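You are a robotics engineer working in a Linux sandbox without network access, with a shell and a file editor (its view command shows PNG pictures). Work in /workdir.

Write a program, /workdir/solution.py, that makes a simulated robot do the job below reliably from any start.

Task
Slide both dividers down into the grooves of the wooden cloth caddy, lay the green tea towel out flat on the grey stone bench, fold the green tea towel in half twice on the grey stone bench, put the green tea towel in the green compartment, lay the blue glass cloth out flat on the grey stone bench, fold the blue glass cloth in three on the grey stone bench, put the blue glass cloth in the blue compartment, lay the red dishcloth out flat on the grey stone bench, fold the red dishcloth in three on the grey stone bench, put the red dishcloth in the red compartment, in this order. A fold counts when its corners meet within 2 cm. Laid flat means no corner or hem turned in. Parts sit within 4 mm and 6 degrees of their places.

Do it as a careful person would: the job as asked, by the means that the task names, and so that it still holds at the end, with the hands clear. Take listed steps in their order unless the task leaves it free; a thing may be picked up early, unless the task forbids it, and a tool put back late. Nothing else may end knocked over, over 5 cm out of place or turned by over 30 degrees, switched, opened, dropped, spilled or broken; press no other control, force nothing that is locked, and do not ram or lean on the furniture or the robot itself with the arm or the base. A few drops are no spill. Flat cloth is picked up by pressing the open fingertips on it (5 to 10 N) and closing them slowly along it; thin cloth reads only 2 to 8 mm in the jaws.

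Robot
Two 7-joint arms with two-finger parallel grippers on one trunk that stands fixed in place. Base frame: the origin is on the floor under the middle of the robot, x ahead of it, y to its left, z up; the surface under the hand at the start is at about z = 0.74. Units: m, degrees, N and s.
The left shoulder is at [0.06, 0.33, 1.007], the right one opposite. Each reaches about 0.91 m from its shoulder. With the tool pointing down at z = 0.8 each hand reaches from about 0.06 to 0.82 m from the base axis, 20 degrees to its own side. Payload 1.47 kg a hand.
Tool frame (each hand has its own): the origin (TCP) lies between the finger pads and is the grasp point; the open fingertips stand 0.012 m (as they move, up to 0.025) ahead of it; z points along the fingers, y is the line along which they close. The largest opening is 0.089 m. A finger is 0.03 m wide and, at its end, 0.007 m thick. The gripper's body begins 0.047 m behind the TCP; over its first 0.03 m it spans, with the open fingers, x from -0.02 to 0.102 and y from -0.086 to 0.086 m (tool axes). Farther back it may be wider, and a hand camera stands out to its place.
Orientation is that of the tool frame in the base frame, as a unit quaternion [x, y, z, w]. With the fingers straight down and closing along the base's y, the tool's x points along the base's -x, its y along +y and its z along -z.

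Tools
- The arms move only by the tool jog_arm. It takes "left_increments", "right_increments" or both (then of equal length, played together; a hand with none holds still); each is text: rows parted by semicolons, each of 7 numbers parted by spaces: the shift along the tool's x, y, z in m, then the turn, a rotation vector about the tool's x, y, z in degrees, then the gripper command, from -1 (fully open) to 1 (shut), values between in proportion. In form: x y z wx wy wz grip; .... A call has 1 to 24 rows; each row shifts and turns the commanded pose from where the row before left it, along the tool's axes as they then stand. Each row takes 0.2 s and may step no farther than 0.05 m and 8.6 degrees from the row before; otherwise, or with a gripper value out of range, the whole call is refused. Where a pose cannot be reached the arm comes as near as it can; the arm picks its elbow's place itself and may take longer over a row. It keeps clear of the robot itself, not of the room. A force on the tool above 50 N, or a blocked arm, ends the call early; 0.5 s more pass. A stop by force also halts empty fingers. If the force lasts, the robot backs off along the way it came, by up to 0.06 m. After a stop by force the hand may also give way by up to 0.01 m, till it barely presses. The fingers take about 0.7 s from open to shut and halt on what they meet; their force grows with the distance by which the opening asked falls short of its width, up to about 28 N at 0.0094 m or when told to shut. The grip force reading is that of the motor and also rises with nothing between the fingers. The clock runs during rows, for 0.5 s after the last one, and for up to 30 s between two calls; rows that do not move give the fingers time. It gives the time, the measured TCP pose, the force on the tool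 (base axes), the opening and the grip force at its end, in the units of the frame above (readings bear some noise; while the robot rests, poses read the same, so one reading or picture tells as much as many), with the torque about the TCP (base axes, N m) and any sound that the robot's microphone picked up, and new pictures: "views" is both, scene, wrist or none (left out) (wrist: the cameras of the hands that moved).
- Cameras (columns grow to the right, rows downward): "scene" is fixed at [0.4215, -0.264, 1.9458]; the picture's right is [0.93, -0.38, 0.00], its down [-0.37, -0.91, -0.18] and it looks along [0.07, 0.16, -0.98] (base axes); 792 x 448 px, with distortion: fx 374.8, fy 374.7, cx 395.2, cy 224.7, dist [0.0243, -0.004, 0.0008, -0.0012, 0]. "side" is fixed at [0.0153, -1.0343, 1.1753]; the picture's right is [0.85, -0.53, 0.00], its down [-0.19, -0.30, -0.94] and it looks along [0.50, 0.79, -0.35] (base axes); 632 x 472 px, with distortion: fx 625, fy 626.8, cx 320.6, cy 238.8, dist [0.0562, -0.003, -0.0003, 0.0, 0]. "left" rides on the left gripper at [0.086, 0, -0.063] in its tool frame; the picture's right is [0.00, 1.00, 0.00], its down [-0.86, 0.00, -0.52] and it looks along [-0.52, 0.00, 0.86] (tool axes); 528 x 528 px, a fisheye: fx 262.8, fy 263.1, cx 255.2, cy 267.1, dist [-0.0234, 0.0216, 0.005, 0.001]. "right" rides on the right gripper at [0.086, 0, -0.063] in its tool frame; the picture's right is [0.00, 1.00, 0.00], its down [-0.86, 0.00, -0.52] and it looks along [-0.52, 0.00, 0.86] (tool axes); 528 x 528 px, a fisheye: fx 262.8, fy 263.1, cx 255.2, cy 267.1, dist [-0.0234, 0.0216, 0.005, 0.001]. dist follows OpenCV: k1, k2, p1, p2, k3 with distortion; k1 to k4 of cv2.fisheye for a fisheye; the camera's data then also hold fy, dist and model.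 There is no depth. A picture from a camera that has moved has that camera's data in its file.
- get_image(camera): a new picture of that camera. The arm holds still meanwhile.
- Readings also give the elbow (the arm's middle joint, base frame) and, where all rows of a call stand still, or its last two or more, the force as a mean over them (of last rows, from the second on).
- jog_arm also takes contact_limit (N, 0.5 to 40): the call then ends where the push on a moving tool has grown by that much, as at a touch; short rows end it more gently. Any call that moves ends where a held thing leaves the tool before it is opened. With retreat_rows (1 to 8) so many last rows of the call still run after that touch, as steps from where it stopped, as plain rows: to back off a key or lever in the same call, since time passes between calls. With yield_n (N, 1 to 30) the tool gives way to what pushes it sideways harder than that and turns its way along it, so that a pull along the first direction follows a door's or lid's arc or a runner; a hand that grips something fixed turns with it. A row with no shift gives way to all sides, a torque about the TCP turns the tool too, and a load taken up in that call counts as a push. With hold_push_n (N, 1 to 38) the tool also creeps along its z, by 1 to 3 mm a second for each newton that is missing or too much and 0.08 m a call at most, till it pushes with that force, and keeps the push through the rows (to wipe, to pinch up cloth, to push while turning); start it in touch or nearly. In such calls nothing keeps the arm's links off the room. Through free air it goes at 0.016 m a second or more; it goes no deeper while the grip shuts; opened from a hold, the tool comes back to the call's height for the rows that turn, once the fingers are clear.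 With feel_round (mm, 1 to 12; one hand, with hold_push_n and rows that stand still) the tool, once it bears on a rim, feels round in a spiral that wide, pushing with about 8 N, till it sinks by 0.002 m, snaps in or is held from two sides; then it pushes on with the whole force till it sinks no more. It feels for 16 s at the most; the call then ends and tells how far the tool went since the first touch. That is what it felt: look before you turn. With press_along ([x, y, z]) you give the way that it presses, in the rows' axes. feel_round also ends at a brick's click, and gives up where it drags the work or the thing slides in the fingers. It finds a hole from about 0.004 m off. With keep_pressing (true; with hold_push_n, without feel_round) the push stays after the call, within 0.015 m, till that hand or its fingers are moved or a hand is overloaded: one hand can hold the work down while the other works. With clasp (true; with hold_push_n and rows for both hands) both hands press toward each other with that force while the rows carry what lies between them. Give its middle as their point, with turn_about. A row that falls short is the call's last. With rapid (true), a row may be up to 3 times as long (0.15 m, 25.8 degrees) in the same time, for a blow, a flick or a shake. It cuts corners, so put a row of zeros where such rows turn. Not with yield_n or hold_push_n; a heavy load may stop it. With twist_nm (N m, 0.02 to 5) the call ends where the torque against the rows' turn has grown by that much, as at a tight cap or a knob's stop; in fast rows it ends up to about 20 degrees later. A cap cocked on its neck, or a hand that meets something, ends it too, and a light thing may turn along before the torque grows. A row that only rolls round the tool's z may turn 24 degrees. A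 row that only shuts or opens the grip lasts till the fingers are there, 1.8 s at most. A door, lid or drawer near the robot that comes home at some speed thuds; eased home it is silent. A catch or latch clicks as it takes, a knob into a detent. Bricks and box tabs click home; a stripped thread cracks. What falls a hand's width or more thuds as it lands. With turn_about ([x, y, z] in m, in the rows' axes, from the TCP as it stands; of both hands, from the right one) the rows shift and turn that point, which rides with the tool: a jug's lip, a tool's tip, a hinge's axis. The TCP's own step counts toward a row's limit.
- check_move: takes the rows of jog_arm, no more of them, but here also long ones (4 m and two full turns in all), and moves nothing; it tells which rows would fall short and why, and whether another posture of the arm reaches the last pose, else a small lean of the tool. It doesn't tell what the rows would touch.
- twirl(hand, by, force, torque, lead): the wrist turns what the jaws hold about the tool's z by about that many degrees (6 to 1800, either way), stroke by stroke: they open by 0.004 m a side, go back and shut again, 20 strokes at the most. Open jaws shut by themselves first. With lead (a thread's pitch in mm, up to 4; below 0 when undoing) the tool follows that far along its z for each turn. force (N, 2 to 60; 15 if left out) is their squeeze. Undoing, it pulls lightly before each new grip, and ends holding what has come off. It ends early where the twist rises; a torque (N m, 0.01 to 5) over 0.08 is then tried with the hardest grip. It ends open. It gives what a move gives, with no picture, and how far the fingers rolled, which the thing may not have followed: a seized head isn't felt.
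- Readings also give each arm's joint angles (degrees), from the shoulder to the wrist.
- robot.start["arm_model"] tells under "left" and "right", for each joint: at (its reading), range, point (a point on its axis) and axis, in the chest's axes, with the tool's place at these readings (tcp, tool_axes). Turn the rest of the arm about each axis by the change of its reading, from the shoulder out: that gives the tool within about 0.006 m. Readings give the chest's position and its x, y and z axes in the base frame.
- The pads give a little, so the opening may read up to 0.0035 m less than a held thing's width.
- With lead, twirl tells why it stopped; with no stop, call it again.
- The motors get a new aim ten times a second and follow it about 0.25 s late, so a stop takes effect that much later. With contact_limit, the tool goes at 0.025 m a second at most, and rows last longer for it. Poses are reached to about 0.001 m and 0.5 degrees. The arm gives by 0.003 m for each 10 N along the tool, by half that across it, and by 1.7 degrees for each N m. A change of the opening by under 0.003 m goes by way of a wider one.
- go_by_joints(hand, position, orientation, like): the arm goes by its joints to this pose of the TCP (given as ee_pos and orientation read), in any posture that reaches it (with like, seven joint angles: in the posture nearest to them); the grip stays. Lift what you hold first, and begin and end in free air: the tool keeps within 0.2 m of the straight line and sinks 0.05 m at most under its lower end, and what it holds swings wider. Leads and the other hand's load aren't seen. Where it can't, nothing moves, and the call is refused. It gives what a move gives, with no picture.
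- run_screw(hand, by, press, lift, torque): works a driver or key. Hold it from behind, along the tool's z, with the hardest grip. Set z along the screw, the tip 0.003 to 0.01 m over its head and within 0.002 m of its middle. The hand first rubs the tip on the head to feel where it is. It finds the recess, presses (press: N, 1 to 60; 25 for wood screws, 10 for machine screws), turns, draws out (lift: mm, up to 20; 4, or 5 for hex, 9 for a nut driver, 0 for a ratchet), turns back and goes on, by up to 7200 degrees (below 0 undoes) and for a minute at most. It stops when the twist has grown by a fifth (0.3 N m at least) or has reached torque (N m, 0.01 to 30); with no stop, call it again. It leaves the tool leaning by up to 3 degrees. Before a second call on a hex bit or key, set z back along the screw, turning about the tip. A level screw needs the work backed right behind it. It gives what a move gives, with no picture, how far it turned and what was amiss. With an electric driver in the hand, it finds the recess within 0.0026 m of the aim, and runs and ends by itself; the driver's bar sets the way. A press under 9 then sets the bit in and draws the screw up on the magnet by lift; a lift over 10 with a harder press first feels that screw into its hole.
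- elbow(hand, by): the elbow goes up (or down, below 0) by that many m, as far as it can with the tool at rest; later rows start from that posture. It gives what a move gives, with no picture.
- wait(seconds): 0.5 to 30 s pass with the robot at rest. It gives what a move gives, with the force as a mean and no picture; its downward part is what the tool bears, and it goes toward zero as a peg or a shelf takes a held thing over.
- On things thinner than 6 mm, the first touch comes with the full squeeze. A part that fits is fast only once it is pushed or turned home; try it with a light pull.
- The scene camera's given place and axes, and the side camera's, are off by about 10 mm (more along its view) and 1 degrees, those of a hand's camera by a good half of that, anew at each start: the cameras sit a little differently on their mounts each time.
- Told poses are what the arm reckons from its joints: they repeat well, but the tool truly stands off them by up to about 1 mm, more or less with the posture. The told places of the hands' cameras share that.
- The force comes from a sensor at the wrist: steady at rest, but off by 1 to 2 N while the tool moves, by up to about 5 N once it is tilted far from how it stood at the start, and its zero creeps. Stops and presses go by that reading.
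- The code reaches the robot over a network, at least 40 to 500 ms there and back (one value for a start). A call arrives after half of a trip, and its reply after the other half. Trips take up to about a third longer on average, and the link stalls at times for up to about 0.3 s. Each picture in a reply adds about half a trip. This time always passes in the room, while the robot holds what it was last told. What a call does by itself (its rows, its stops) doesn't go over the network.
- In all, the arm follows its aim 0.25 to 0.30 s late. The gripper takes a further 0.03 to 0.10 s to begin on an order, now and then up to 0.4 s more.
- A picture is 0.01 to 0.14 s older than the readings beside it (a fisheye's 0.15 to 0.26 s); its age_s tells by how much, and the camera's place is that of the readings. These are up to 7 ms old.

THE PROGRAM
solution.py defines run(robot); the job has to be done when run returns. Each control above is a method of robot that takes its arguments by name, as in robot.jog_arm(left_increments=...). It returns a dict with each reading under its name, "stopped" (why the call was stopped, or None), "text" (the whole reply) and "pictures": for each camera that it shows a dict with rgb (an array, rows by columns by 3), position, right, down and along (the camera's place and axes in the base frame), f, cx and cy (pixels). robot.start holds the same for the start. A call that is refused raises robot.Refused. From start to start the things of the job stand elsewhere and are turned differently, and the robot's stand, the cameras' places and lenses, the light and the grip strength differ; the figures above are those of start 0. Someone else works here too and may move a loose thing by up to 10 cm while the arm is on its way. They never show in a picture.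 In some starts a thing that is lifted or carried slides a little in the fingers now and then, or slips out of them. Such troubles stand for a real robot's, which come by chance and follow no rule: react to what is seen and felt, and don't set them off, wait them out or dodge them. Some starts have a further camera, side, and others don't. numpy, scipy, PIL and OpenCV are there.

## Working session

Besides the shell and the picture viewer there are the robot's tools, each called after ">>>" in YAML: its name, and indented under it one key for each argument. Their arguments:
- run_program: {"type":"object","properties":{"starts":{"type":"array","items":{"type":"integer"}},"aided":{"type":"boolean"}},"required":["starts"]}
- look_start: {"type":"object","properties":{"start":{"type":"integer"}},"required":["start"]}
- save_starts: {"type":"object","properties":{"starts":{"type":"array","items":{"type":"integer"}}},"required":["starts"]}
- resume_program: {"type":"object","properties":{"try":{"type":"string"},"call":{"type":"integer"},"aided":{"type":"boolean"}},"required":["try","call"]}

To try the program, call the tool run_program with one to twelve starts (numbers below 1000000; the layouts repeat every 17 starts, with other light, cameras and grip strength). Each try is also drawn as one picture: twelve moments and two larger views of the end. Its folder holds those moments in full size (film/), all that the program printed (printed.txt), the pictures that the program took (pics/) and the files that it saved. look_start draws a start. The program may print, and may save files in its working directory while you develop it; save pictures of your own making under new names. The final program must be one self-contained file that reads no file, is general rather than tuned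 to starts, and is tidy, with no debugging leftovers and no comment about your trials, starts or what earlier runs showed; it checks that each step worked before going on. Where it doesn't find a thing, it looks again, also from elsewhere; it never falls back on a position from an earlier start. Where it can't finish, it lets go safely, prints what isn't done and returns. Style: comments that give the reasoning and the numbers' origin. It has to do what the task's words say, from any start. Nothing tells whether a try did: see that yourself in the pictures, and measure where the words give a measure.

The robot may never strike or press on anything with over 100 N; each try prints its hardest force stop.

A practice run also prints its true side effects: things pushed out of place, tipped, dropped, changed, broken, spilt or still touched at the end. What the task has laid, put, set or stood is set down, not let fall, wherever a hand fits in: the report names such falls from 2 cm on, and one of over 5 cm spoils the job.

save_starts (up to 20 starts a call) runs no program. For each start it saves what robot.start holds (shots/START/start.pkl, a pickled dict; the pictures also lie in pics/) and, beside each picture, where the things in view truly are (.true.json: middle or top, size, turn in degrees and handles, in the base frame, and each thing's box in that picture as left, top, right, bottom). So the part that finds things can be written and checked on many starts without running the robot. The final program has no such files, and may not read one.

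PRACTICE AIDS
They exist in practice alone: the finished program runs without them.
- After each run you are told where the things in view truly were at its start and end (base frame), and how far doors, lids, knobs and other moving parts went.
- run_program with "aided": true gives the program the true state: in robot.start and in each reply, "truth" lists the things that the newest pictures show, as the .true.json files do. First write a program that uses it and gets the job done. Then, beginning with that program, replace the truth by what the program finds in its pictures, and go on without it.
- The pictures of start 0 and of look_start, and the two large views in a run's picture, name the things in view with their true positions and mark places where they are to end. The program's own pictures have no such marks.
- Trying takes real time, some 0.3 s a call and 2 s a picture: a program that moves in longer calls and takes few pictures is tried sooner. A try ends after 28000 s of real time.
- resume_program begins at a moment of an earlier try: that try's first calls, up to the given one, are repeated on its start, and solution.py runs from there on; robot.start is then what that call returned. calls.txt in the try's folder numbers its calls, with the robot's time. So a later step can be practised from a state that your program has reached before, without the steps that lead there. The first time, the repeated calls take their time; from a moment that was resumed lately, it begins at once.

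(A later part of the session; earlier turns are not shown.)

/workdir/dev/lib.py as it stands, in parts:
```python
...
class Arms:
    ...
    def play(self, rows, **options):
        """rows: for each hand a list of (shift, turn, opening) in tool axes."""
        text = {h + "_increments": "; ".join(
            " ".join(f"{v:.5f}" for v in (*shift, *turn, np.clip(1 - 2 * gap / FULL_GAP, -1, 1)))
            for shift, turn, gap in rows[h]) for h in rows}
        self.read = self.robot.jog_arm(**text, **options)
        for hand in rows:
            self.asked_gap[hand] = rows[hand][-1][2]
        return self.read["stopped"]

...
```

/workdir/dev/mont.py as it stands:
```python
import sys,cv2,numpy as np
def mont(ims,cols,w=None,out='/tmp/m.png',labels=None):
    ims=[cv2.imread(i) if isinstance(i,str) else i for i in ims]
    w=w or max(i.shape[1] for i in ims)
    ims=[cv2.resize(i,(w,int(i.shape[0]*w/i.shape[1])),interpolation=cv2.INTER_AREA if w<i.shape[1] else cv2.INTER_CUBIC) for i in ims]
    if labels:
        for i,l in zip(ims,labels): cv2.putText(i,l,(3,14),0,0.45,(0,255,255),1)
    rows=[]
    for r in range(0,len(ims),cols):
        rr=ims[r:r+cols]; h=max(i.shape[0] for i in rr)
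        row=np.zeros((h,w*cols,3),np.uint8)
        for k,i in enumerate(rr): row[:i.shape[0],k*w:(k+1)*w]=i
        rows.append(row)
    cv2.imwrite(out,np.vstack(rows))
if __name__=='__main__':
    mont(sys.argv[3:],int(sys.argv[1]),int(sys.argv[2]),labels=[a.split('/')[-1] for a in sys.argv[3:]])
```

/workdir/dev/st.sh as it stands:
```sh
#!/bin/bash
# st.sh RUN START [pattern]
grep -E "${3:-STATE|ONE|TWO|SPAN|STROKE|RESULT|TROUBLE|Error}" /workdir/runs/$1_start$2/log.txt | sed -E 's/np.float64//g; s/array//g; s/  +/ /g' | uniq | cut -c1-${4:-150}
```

```bash
cd /workdir/dev; for r in "020 58" "021 38" "022 60"; do echo == $r; ./st.sh $r "RESULT|END|PINCH|SLACK|TROUBLE|Error|CARRIED|NO ROOM" 200; done; ls -l --time-style=full-iso ../runs/02[012]*/log.txt | cut -c30-; python3 mont.py 7 260 ../runs/02[012]*/d*.jpg
```

```text
== 020 58
RESULT first [[-48, -112, 3], [46, -123, 8], [-27, 127, 18], [41, 119, 0]] len [93, 253, 72, 252] mid [519, 131] top 19 0.37
PINCH {'right': (0.045, 0.0023, 27.9)}
CARRIED 190 [[-23, -9, -193], [40, 7, -231], [12, 88, -125], [21, -33, 12]]
RESULT across [[-53, -121, 0], [71, -1, 8], [-22, 120, 19], [-10, 80, 0]] len [106, 207, 98, 251] mid [490, 169] top 31 0.38
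PINCH {'right': (0.045, 0.0052, 19.1)}
CARRIED 166 [[-45, 5, -165], [-16, -10, -189], [3, 96, -33], [0, -27, -47]]
RESULT across [[-29, -82, 0], [77, -6, 4], [-29, 111, 29], [-18, 85, 0]] len [112, 237, 100, 225] mid [491, 158] top 30 0.38
PINCH {'right': (0.05, 0.0099, 17.9)}
CARRIED 181 [[-63, -11, -155], [-41, -17, -186], [-54, 61, -74], [-8, -12, -15]]
RESULT along [[-38, -79, 0], [-15, 100, 28], [-9, 83, 0], [27, 18, 4]] len [77, 234, 120, 228] mid [478, 166] top 29 0.36
== 021 38
RESULT first [[-41, -121, 0], [50, -116, 1], [-53, 117, 1], [43, 114, 15]] len [101, 232, 96, 244] mid [297, 131] top 27 0.42
PINCH {'right': (0.05, 0.0073, 11.5)}
SLACK {'right': (0.0035, 9.3)}
CARRIED 188 [[-17, -43, -176], [-74, -15, -158], [21, 38, -22], [-26, -46, -21]]
RESULT along [[-27, -122, 0], [76, -107, 0], [-54, 119, 0], [2, 117, 16]] len [111, 243, 74, 243] mid [484, 148] top 25 0.4
PINCH {'right': (0.05, 0.0038, 27.8)}
CARRIED 193 [[-12, 7, -183], [-73, 22, -143], [14, 25, -20], [5, -1, -32]]
RESULT along [[-19, -114, 0], [85, -87, 1], [-41, 121, 1], [-15, 108, 19]] len [101, 247, 90, 214] mid [485, 140] top 33 0.39
PINCH {'right': (0.045, 0.0035, 28.1)}
CARRIED 168 [[30, 48, -195], [-31, 41, -162], [34, 41, 10], [16, 1, -89]]
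RESULT across [[11, -32, 0], [72, -92, 0], [-23, 108, 13], [17, 139, 0]] len [65, 229, 133, 227] mid [499, 143] top 27 0.39
== 022 60
RESULT first [[-138, -197, 6], [129, -187, 10], [-124, 186, 0], [119, 198, 11]] len [268, 384, 269, 362] mid [466, 192] top 15 0.95
PINCH {'left': (0.045, 0.0029, 17.3), 'right': (0.045, 0.0029, 5.0)}
SLACK {'right': (0.0024, 28.0)}
END extent [[96, 123], [142, 76]] 3 17
CARRIED 177 [[27, -148, -178], [14, 122, -173], [-23, 126, -180], [6, -139, -183]]
RESULT half [[-91, -137, 0], [-68, -149, 0], [-98, 132, 10], [-83, 127, 0]] len [273, 186, 280, 190] mid [526, 114] top 17 0.51
PINCH {'left': (0.045, 0.0051, 0.0), 'right': (0.045, 0.0051, 0.5)}
SLACK {'left': (0.0024, 28.0), 'right': (0.0019, 28.2)}
END extent [[113, 122], [78, 52]] 112 -22
CARRIED 118 [[116, 80, -144], [-2, 12, -145], [-24, -88, -113], [14, -84, -119]]
RESULT quarter [[-54, -115, 13], [-46, -107, 0], [-100, 1, 0], [44, 49, 0]] len [209, 289, 123, 196] mid [543, 88] top 44 0.34
PINCH {'right': (0.045, 0.0109, 26.2)}
CARRIED 180 [[21, -3, -259], [25, 28, -148], [-3, 71, -185], [-17, -14, -259]]
RESULT across [[-34, 119, 0], [-11, 49, 0], [38, 52, 22], [69, 98, 12]] len [107, 205, 197, 227] mid [514, 137] top 48 0.28
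PINCH {'right': (0.045, 0.0024, 11.0)}
SLACK {'right': (0.0019, 28.4)}
CARRIED 153 [[50, -77, -232], [33, 7, -200], [28, 88, -127], [-35, -58, -230]]
RESULT across [[-77, 13, 0], [-61, 93, 0], [18, 42, 0], [138, 45, 10]] len [266, 178, 214, 162] mid [516, 148] top 53 0.37
PINCH {'right': (0.05, 0.0045, 28.3)}
CARRIED 190 [[-49, -32, -80], [-64, -54, -61], [-109, -79, -140], [-8, -16, -35]]
RESULT along [[-64, 66, 3], [13, 32, 0], [27, 24, 0], [143, 36, 11]] len [215, 169, 249, 154] mid [523, 101] top 59 0.34
9 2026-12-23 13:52:16.630731869 +0000 ../runs/020_start58/log.txt
4 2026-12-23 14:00:17.757947168 +0000 ../runs/021_start38/log.txt
6 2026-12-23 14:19:14.877941669 +0000 ../runs/022_start60/log.txt
```

View /tmp/m.png

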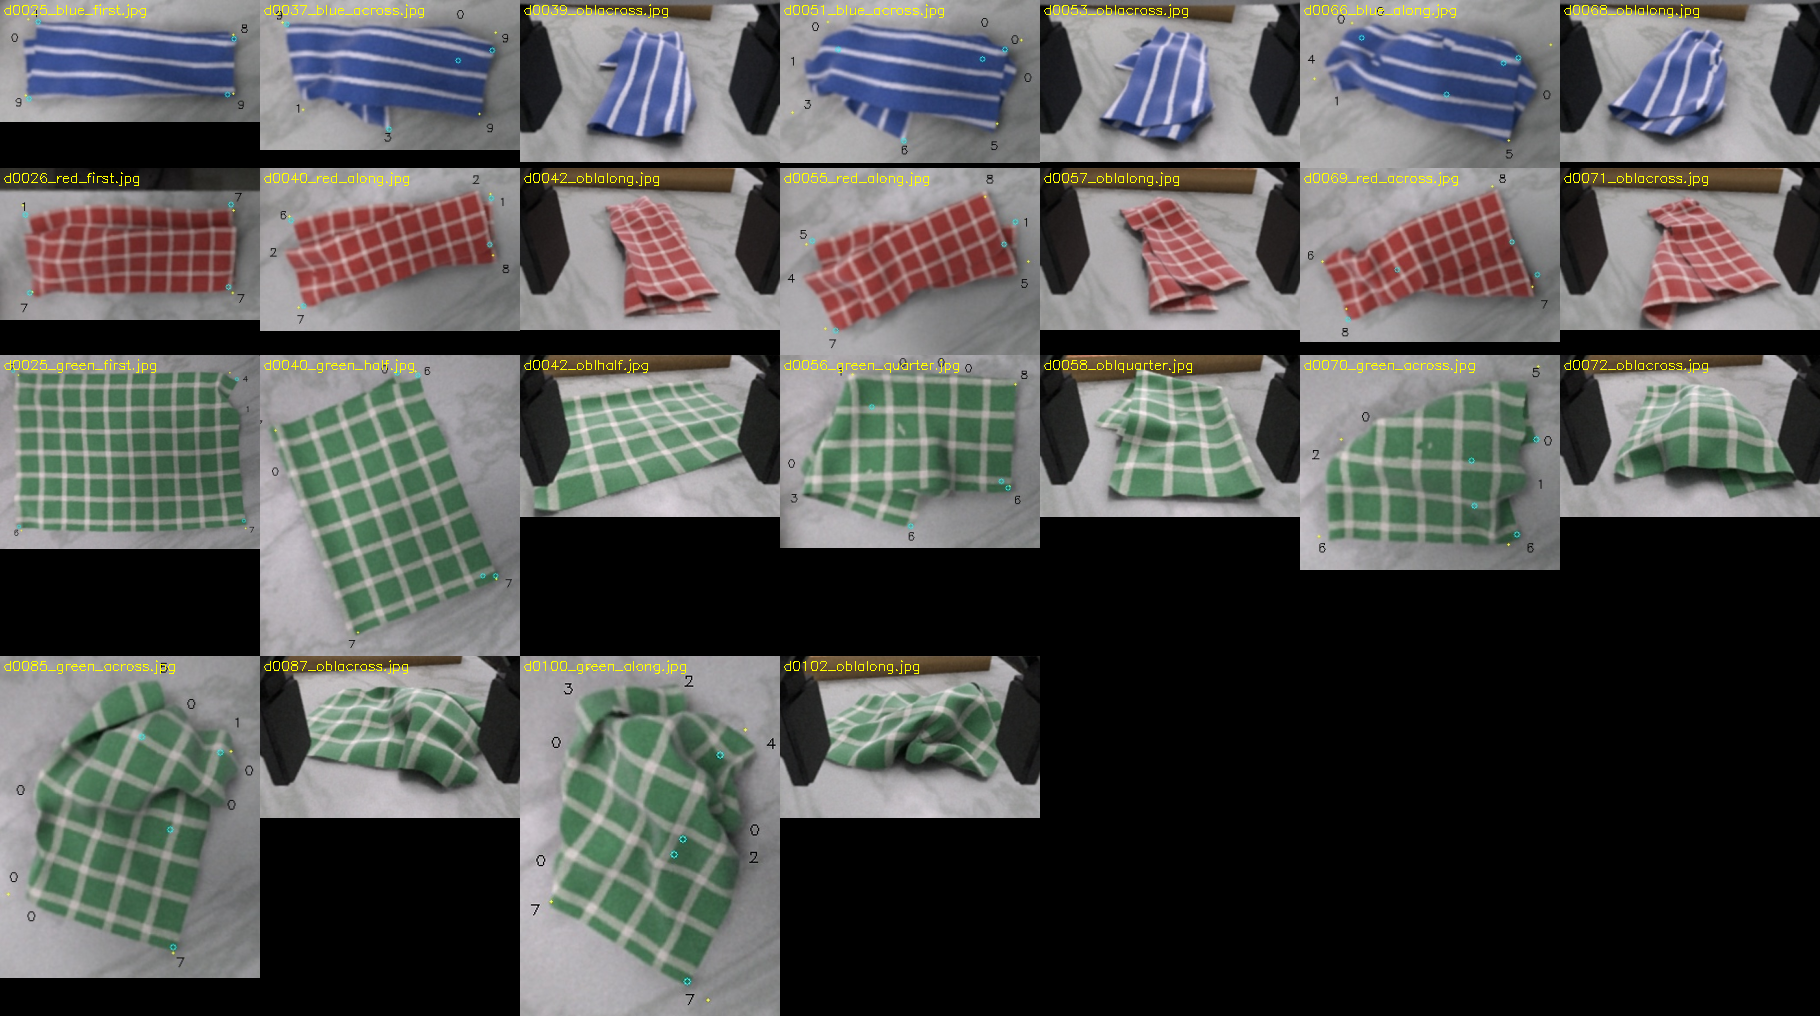

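```bash
cd /workdir/dev; f(){ grep -B${3:-9} -m$2 "^PINCH" ../runs/$1/log.txt | tail -${3:-9} | sed -E 's/elb.*//; s/_increments//g; s/real [0-9/]*//' | cut -c1-190; }; echo 019; f 019_start58 1 9; echo 020; f 020_start58 1 9; echo 022; f 022_start60 2 13
```

```text
019
#3 jog_arm {'left': 9}  sim 468.2
      l [0.3607, 0.4032, 1.2997] F [-0.1, 0.0, 1.1] T [0.0, -0.02, -0.01] gap 0.0395 0.1 
#4 jog_arm {'right': 10}  sim 470.9
      r [0.5154, 0.0509, 0.7721] F [-0.2, -0.2, 0.4] T [0.01, -0.03, 0.01] gap 0.0447 0.0 
#5 jog_arm {'right': 6, 'hold_push_n': 8}  sim 472.9
      r [0.5159, 0.052, 0.7666] F [-1.6, -1.7, 9.4] T [-0.2, 0.01, -0.03] gap 0.0455 1.2 
#6 jog_arm {'right': 22, 'hold_push_n': 8}  sim 479.4
      r [0.5163, 0.0518, 0.7682] F [0.4, -0.3, 6.9] T [-0.09, 0.03, 0.03] gap 0.006 27.6 
PINCH {'ridge': -2, 'gap': 0.045, 'N': 8, 'rows': 20, 'drift': 0.0, 'hold': True} gap 0.006 0.006 F 9.4 6.9 z 3.8 3.2
020
#26 jog_arm {'left': 10}  sim 511.0
      l [0.3588, 0.4077, 1.298] F [-0.1, 0.3, 0.3] T [-0.02, -0.02, -0.02] gap 0.0395 0.1 
#27 jog_arm {'right': 12}  sim 514.7
      r [0.5161, 0.0443, 0.7689] F [-0.1, 0.2, 0.4] T [-0.03, 0.0, 0.0] gap 0.0447 0.1 
#28 jog_arm {'right': 4, 'hold_push_n': 8.0}  sim 516.4
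      r [0.5176, 0.0458, 0.7665] F [-1.5, -0.7, 8.3] T [-0.19, 0.03, -0.02] gap 0.0452 1.3 
#29 jog_arm {'right': 22, 'hold_push_n': 8.0}  sim 521.7
      r [0.519, 0.0665, 0.7677] F [0.1, -0.4, 7.3] T [-0.04, -0.02, 0.02] gap 0.0023 27.9 
PINCH {'right': (0.045, 0.0023, 27.9)}
022
      r [0.4196, -0.3061, 0.9801] F [0.3, 0.5, -0.1] T [-0.07, 0.06, 0.01] gap 0.0397 0.0 
#42 get_image {'camera': 'left'}  sim 421.0
      TRUE [[0.363, 0.128, 0.741], [0.617, 0.235, 0.741], [0.617, 0.251, 0.751], [0.366, 0.154, 0.741]] open 0.51 top 0.757 {'centre': [0.526, 0.108, 0.743]}
#43 jog_arm {'left': 13, 'right': 13}  sim 424.9
      l [0.4967, 0.1845, 0.7685] F [0.3, -0.1, -0.4] T [0.0, 0.05, 0.0] gap 0.0445 0.1 
      r [0.5536, 0.0444, 0.7702] F [-0.1, 0.0, 1.0] T [0.06, -0.02, 0.01] gap 0.0448 0.1 
#44 jog_arm {'left': 4, 'right': 4, 'hold_push_n': 8.0}  sim 426.4
      l [0.4989, 0.1837, 0.7661] F [-1.2, 0.4, 8.8] T [-0.08, 0.21, 0.0] gap 0.0448 1.1 
      r [0.5538, 0.0453, 0.7655] F [-1.1, 0.1, 5.2] T [-0.02, 0.03, 0.01] gap 0.0448 0.5 
#45 jog_arm {'left': 22, 'right': 22, 'hold_push_n': 8.0}  sim 431.3 STOP stopped in row 19 (right hand): the held thing left the tool; the commanded pose is now the measured one
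      l [0.4998, 0.1837, 0.7677] F [0.6, 0.1, 1.7] T [-0.02, 0.08, 0.0] gap 0.0051 0.0 
      r [0.5546, 0.0465, 0.7668] F [0.3, 0.0, 1.3] T [0.0, 0.09, 0.01] gap 0.0051 0.5 
PINCH {'left': (0.045, 0.0051, 0.0), 'right': (0.045, 0.0051, 0.5)}
```

```bash
cd /workdir/dev; wc -l src/*.py *.py; cat src/a_motion.py
```

```text
   302 src/a_motion.py
    90 src/b_vision.py
   226 src/c_caddy.py
   113 src/d_outline.py
   106 src/e_work.py
   118 src/f_dividers.py
   175 src/g_hands.py
   199 src/h_cloth.py
     2 b58.py
    67 base0.py
    12 build.py
    65 devlog.py
    23 e1.py
    36 e2.py
    22 e3.py
     2 e4.py
    95 e5.py
    28 e6.py
    44 e7.py
    44 e8.py
    38 fake.py
    33 fake2.py
    39 kin0.py
     2 lay.py
    13 lg.py
  1410 lib.py
     8 mk.py
    16 mont.py
     5 t.py
    31 tipdata.py
    15 tools.py
    10 x1.py
     6 x2.py
     6 x3.py
     6 x4.py
     5 x5.py
     6 x6.py
     8 x7.py
   148 xlib.py
  3574 total
import re
import time

import cv2
import numpy as np
from scipy import ndimage
from scipy.optimize import least_squares
from scipy.spatial.transform import Rotation

HANDS = ("left", "right")
OTHER = {"left": "right", "right": "left"}
SIDE = {"left": 1.0, "right": -1.0}
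FULL_GAP = 0.089
EMPTY_GAP = 0.0008  # cloth reads 2 mm or more in the jaws
UPPER_ARM, FOREARM = 0.298, 0.351
BENCH_Z = 0.74
UP = np.array([0.0, 0.0, 1.0])


class Trouble(Exception):
    """A step went wrong in a way that calls for a new look and a new attempt."""


class NoRoom(Trouble):
    """A move was not begun, because an arm would have hit something."""


# ---------------------------------------------------------------- geometry

def norm(v):
    return float(np.linalg.norm(v))


def unit(v):
    return np.asarray(v, float) / max(norm(v), 1e-9)


def heading(deg):
    return np.array([np.cos(np.radians(deg)), np.sin(np.radians(deg))])


def bearing(v):
    return float(np.degrees(np.arctan2(v[1], v[0])))


def across(v):
    return np.array([-v[1], v[0]])


def wrap(deg, period=360.0):
    return (deg + period / 2) % period - period / 2


def at(xy, z):
    """Plan positions (one or many) lifted to the height z."""
    xy = np.asarray(xy, float)[..., :2]
    return np.concatenate([xy, np.broadcast_to(z, xy.shape[:-1])[..., None]], axis=-1)


def turned(rotvec_deg):
    return cv2.Rodrigues(np.radians(np.asarray(rotvec_deg, float)))[0]


def tool_axes(yaw, lean=(0.0, 0.0)):
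    """Fingers down, turned by yaw, then swung |lean| degrees toward the plan direction lean.

    The camera then looks toward heading(yaw) and the jaws close across that direction.
    """
    return turned([lean[1], -lean[0], 0]) @ turned([0, 0, yaw]) @ np.diag([-1.0, 1.0, -1.0])


def tip_length(gap):
    """Fingertips ahead of the TCP: an arc from 25 mm (shut) to 12 mm (open), per the data sheet."""
    return 0.025 - 0.013 * (gap / FULL_GAP) ** 2.6


class Pose:
    """Where a hand is or shall go. yaw is not wrapped, so that it also tells the way round."""

    def __init__(self, p, yaw, lean=(0.0, 0.0), gap=0.0):
        self.p, self.yaw = np.array(p, float), float(yaw)
        self.lean, self.gap = np.array(lean, float), float(gap)

    def but(self, **changes):
        return Pose(**{**vars(self), **changes})

    def shifted(self, by):
        return self.but(p=self.p + by)

    def toward(self, goal, part):
        return Pose(**{k: v + (vars(goal)[k] - v) * part for k, v in vars(self).items()})

    @property
    def axes(self):
        return tool_axes(self.yaw, self.lean)

    @property
    def tip(self):
        return self.p + self.axes[:, 2] * tip_length(self.gap)


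def tip_pose(tip, yaw, lean=(0.0, 0.0), gap=0.0):
    """The pose that brings the point between the fingertips to tip."""
    return Pose(np.asarray(tip) - tool_axes(yaw, lean)[:, 2] * tip_length(gap), yaw, lean, gap)


# ---------------------------------------------------------------- arms

class Arms:
    """Turns poses in the base frame into rows of jog_arm, and keeps the newest readings."""

    def __init__(self, robot):
        self.robot, self.read = robot, robot.start
        chest = np.array(self.read["chest position"])
        model = robot.start["arm_model"]
        self.shoulder = {h: chest + model[h]["point"][0] for h in HANDS}
        # The arms are mirror images: their first and last joints count in opposite senses.
        self.sense = {h: model[h]["axis"][0][2] for h in HANDS}
        self.asked_gap = {h: FULL_GAP for h in HANDS}

    def gap(self, hand):
        return self.read[hand + "_finger_gap"]

    def holds(self, hand):
        return self.asked_gap[hand] == 0 and self.gap(hand) > EMPTY_GAP

    def force(self, hand):
        return np.array(self.read[hand + "_contact_force"])

    def axes(self, hand):
        return Rotation.from_quat(self.read[hand + "_orientation"]).as_matrix()

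    def pose(self, hand):
        p, axes = np.array(self.read[hand + "_ee_pos"]), self.axes(hand)
        lean = unit(axes[:2, 2]) * np.degrees(np.arctan2(norm(axes[:2, 2]), -axes[2, 2]))
        yaw = bearing(-(turned([lean[1], -lean[0], 0]).T @ axes)[:, 0])
        by_wrist = self.middle_yaw(hand, p) - self.sense[hand] * self.read[hand + "_joint angles"][6]
        return Pose(p, by_wrist + wrap(yaw - by_wrist), lean, self.asked_gap[hand])

    def middle_yaw(self, hand, p):
        """The yaw at which the last joint stands mid-range; it turns 175 degrees either way."""
        return bearing(np.asarray(p)[:2] - self.shoulder[hand][:2]) + 180

    def yaws(self, hand, p, yaw, period=180.0, slack=25.0):
        """All yaws equal to this one, up to period, that leave the last joint some slack."""
        middle = self.middle_yaw(hand, p)
        options = middle + wrap(yaw - middle, period) + period * np.arange(-2, 3)
        return [float(y) for y in options if abs(y - middle) <= 175 - slack]

    def wrist(self, hand, pose):
        """By arm_model it lies 0.247 m behind the TCP and 0.076 m off the tool's axis, on the near side."""
        along = pose.axes[:, 2]
        behind = pose.p - 0.247 * along
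        radial = unit(behind[:2] - self.shoulder[hand][:2])
        return behind - 0.076 * unit(np.cross(along, [-radial[1], radial[0], 0]))

    def stretch(self, hand, pose):
        """Distance from shoulder to wrist: 0.644 m when the arm is straight."""
        return norm(self.wrist(hand, pose) - self.shoulder[hand])

    def body(self, hand, pose):
        """Centres and radii of spheres that cover the hand and, with the elbow upright, the forearm."""
        finger, link = pose.gap / 2 + 0.005, 0.03 + 0.4 * pose.gap
        parts = np.array([[0, finger, 0, 0.017], [0, -finger, 0, 0.017], [0, link, -0.05, 0.022],
                          [0, -link, -0.05, 0.022], [0.086, 0, -0.066, 0.024], [-0.045, 0, -0.07, 0.022],
                          [0, 0.02, -0.1, 0.043], [0, -0.02, -0.1, 0.043], [0, 0, -0.16, 0.05], [0, 0, -0.235, 0.058]])
        wrist = self.wrist(hand, pose)
        out = wrist - self.shoulder[hand]
        part = (UPPER_ARM ** 2 - FOREARM ** 2 + out @ out) / (2 * out @ out)
        rise = np.sqrt(max(UPPER_ARM ** 2 - part ** 2 * out @ out, 0))
        elbow = self.shoulder[hand] + part * out + rise * unit(UP - out * out[2] / (out @ out))
        return (np.vstack([pose.p + parts[:, :3] @ pose.axes.T, np.linspace(wrist, elbow, 5)]),
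                np.r_[parts[:, 3], np.linspace(0.06, 0.08, 5)])

    def margins(self, poses):
        """The distances that the arms keep from each other and from the room, with these poses."""
        bodies = {h: self.body(h, poses.get(h) or self.pose(h)) for h in HANDS}
        (left, left_radii), (right, right_radii) = bodies.values()
        apart = np.linalg.norm(left[:, None] - right, axis=-1) - left_radii[:, None] - right_radii
        # The fingers, first in a body, are there to touch things.
        room = [self.room_around(bodies[h][0][2:]) - bodies[h][1][2:] for h in poses]
        # The elbow, last in a body, has its housing on one side, out to 0.115 m, and it wanders.
        return np.concatenate([apart.min(axis=0), *room, [r[-1] - 0.06 for r in room]])

    def clearance(self, poses):
        return float(self.margins(poses).min())

    def room_around(self, points):
        """How far each point is from what stands in the room."""
        raise NotImplementedError

    def check_way(self, track):
        """The robot's own guard knows neither the room nor the cameras on the hands."""
        least = min(0.0, self.clearance(track[0]) - 0.003)
        if any(self.clearance(poses) < least for poses in track[1:]):
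            DEV.log("NO ROOM", np.argmin([self.clearance(p) for p in track]), len(track), round(min(self.clearance(p) for p in track), 3), {h[0]: (p.p, round(p.yaw), p.lean.round()) for h, p in track[-1].items()})  #DEV
            raise NoRoom("there is no room for that move")

    def reaches(self, hand, pose):
        return 0.16 < self.stretch(hand, pose) < 0.632

    def within_reach(self, hand, pose):
        """The pose, leaning outward about the fingertips no more than the arm needs."""
        outward = heading(self.middle_yaw(hand, pose.p) - 180)
        for degrees in range(0, 56, 2):
            option = tip_pose(pose.tip, pose.yaw, pose.lean + outward * degrees, pose.gap)
            if self.stretch(hand, option) < 0.625:
                break
        return option

    def play(self, rows, **options):
        """rows: for each hand a list of (shift, turn, opening) in tool axes."""
        text = {h + "_increments": "; ".join(
            " ".join(f"{v:.5f}" for v in (*shift, *turn, np.clip(1 - 2 * gap / FULL_GAP, -1, 1)))
            for shift, turn, gap in rows[h]) for h in rows}
        self.read = self.robot.jog_arm(**text, **options)
        for hand in rows:
            self.asked_gap[hand] = rows[hand][-1][2]
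        return self.read["stopped"]

    def track(self, waypoints, speed):
        """Poses row by row, on straight lines from where the hands are through waypoints ({hand: Pose})."""
        hands = [h for h in HANDS if any(h in w for w in waypoints)]
        track = [{h: self.pose(h) for h in hands}]
        for waypoint in waypoints:
            start = track[-1]
            goal = {**start, **waypoint}
            # A row lasts 0.2 s and may hold 0.05 m and 8.6 degrees.
            count = max(max(norm(goal[h].p - start[h].p) / (0.2 * speed),
                            norm([goal[h].yaw - start[h].yaw, *(goal[h].lean - start[h].lean)]) / 8.0)
                        for h in hands)
            count = max(1, int(np.ceil(count)))
            track += [{h: start[h].toward(goal[h], (i + 1) / count) for h in hands} for i in range(count)]
        return track

    def eased(self, track):
        """The track with the same fingertips, but the wrists swung as far as reach and room demand."""
        def posed(change):
            return {h: tip_pose(p.tip, p.yaw + c[0], p.lean + c[1:], p.gap)
                    for (h, p), c in zip(wanted.items(), change.reshape(-1, 3))}

        def faults(change):
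            poses = posed(change)
            limits = [(self.stretch(h, p) - 0.618, 0.22 - self.stretch(h, p),
                       (abs(p.yaw - self.middle_yaw(h, p.p)) - 158) / 1000) for h, p in poses.items()]
            excess = np.maximum(np.r_[np.ravel(limits), 0.012 - self.margins(poses)], 0)
            return np.r_[excess / 0.003, change / 30, (change - before) / 40]

        out, before = track[:1], np.zeros(3 * len(track[0]))
        for wanted in track[1:]:
            if norm(faults(before)) > 0.01:
                before = least_squares(faults, before, method="lm", ftol=1e-3, max_nfev=60).x
            out.append(posed(before))
        return out

    def carry(self, *waypoints, speed=0.24, **options):
        """Like move, where only the fingertips' way matters."""
        return self.move(*self.eased(self.track(waypoints, 0.9 * speed))[1:], speed=speed, **options)

    def move(self, *waypoints, speed=0.24, **options):
        """Go through waypoints in straight lines. Tells whether a touch ended it."""
        track = self.track(waypoints, speed)
        hands = list(track[0])
        self.check_way(track)
        while len(track) > 1:
            rows = {h: [(a[h].axes.T @ (b[h].p - a[h].p),
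                         Rotation.from_matrix(a[h].axes.T @ b[h].axes).as_rotvec(degrees=True), b[h].gap)
                        for a, b in zip(track, track[1:25])] for h in hands}
            loaded = [h for h in HANDS if self.holds(h)]
            stopped = self.play(rows, **options)
            if not stopped:
                track = track[24:]
            elif "left the tool" in stopped and all(self.gap(h) > EMPTY_GAP for h in loaded):
                # Fingers that merely rested on something set this stop off too, as they rise.
                track = self.track(track[int(re.search(r"row (\d+)", stopped + "row 1")[1]):], speed)
            elif "contact_limit" in options:
                return True
            else:
                raise Trouble(stopped)
        return False

    def go(self, hand, *poses, **options):
        return self.move(*({hand: pose} for pose in poses), **options)

    def set_gap(self, gaps):
        self.play({h: [(np.zeros(3), np.zeros(3), gap)] for h, gap in gaps.items()})

    def swing(self, hand, pose):
        """Go there through free air and arrive with the elbow upright, where it clears the walls.
        Straight moves let the elbow wander, so every cycle of work holds one of these."""
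        self.check_way([{hand: self.pose(hand).toward(pose, part)} for part in np.linspace(0, 1, 10)])
        middle, sense = self.middle_yaw(hand, pose.p), self.sense[hand]
        upright = [sense * (middle - 180), 10.0, 0.0, 100.0, 0.0, 80.0, sense * (middle - pose.yaw)]
        try:
            self.read = self.robot.go_by_joints(hand=hand, position=pose.p.tolist(), like=upright,
                                                orientation=Rotation.from_matrix(pose.axes).as_quat().tolist())
        except self.robot.Refused as e:  #DEV
            DEV.log("SWING REFUSED", e); self.go(hand, pose.but(gap=self.asked_gap[hand]))  #DEV
        except self.robot.Refused:
            self.go(hand, pose.but(gap=self.asked_gap[hand]))
        if self.read["stopped"]:
            raise Trouble(self.read["stopped"])
```

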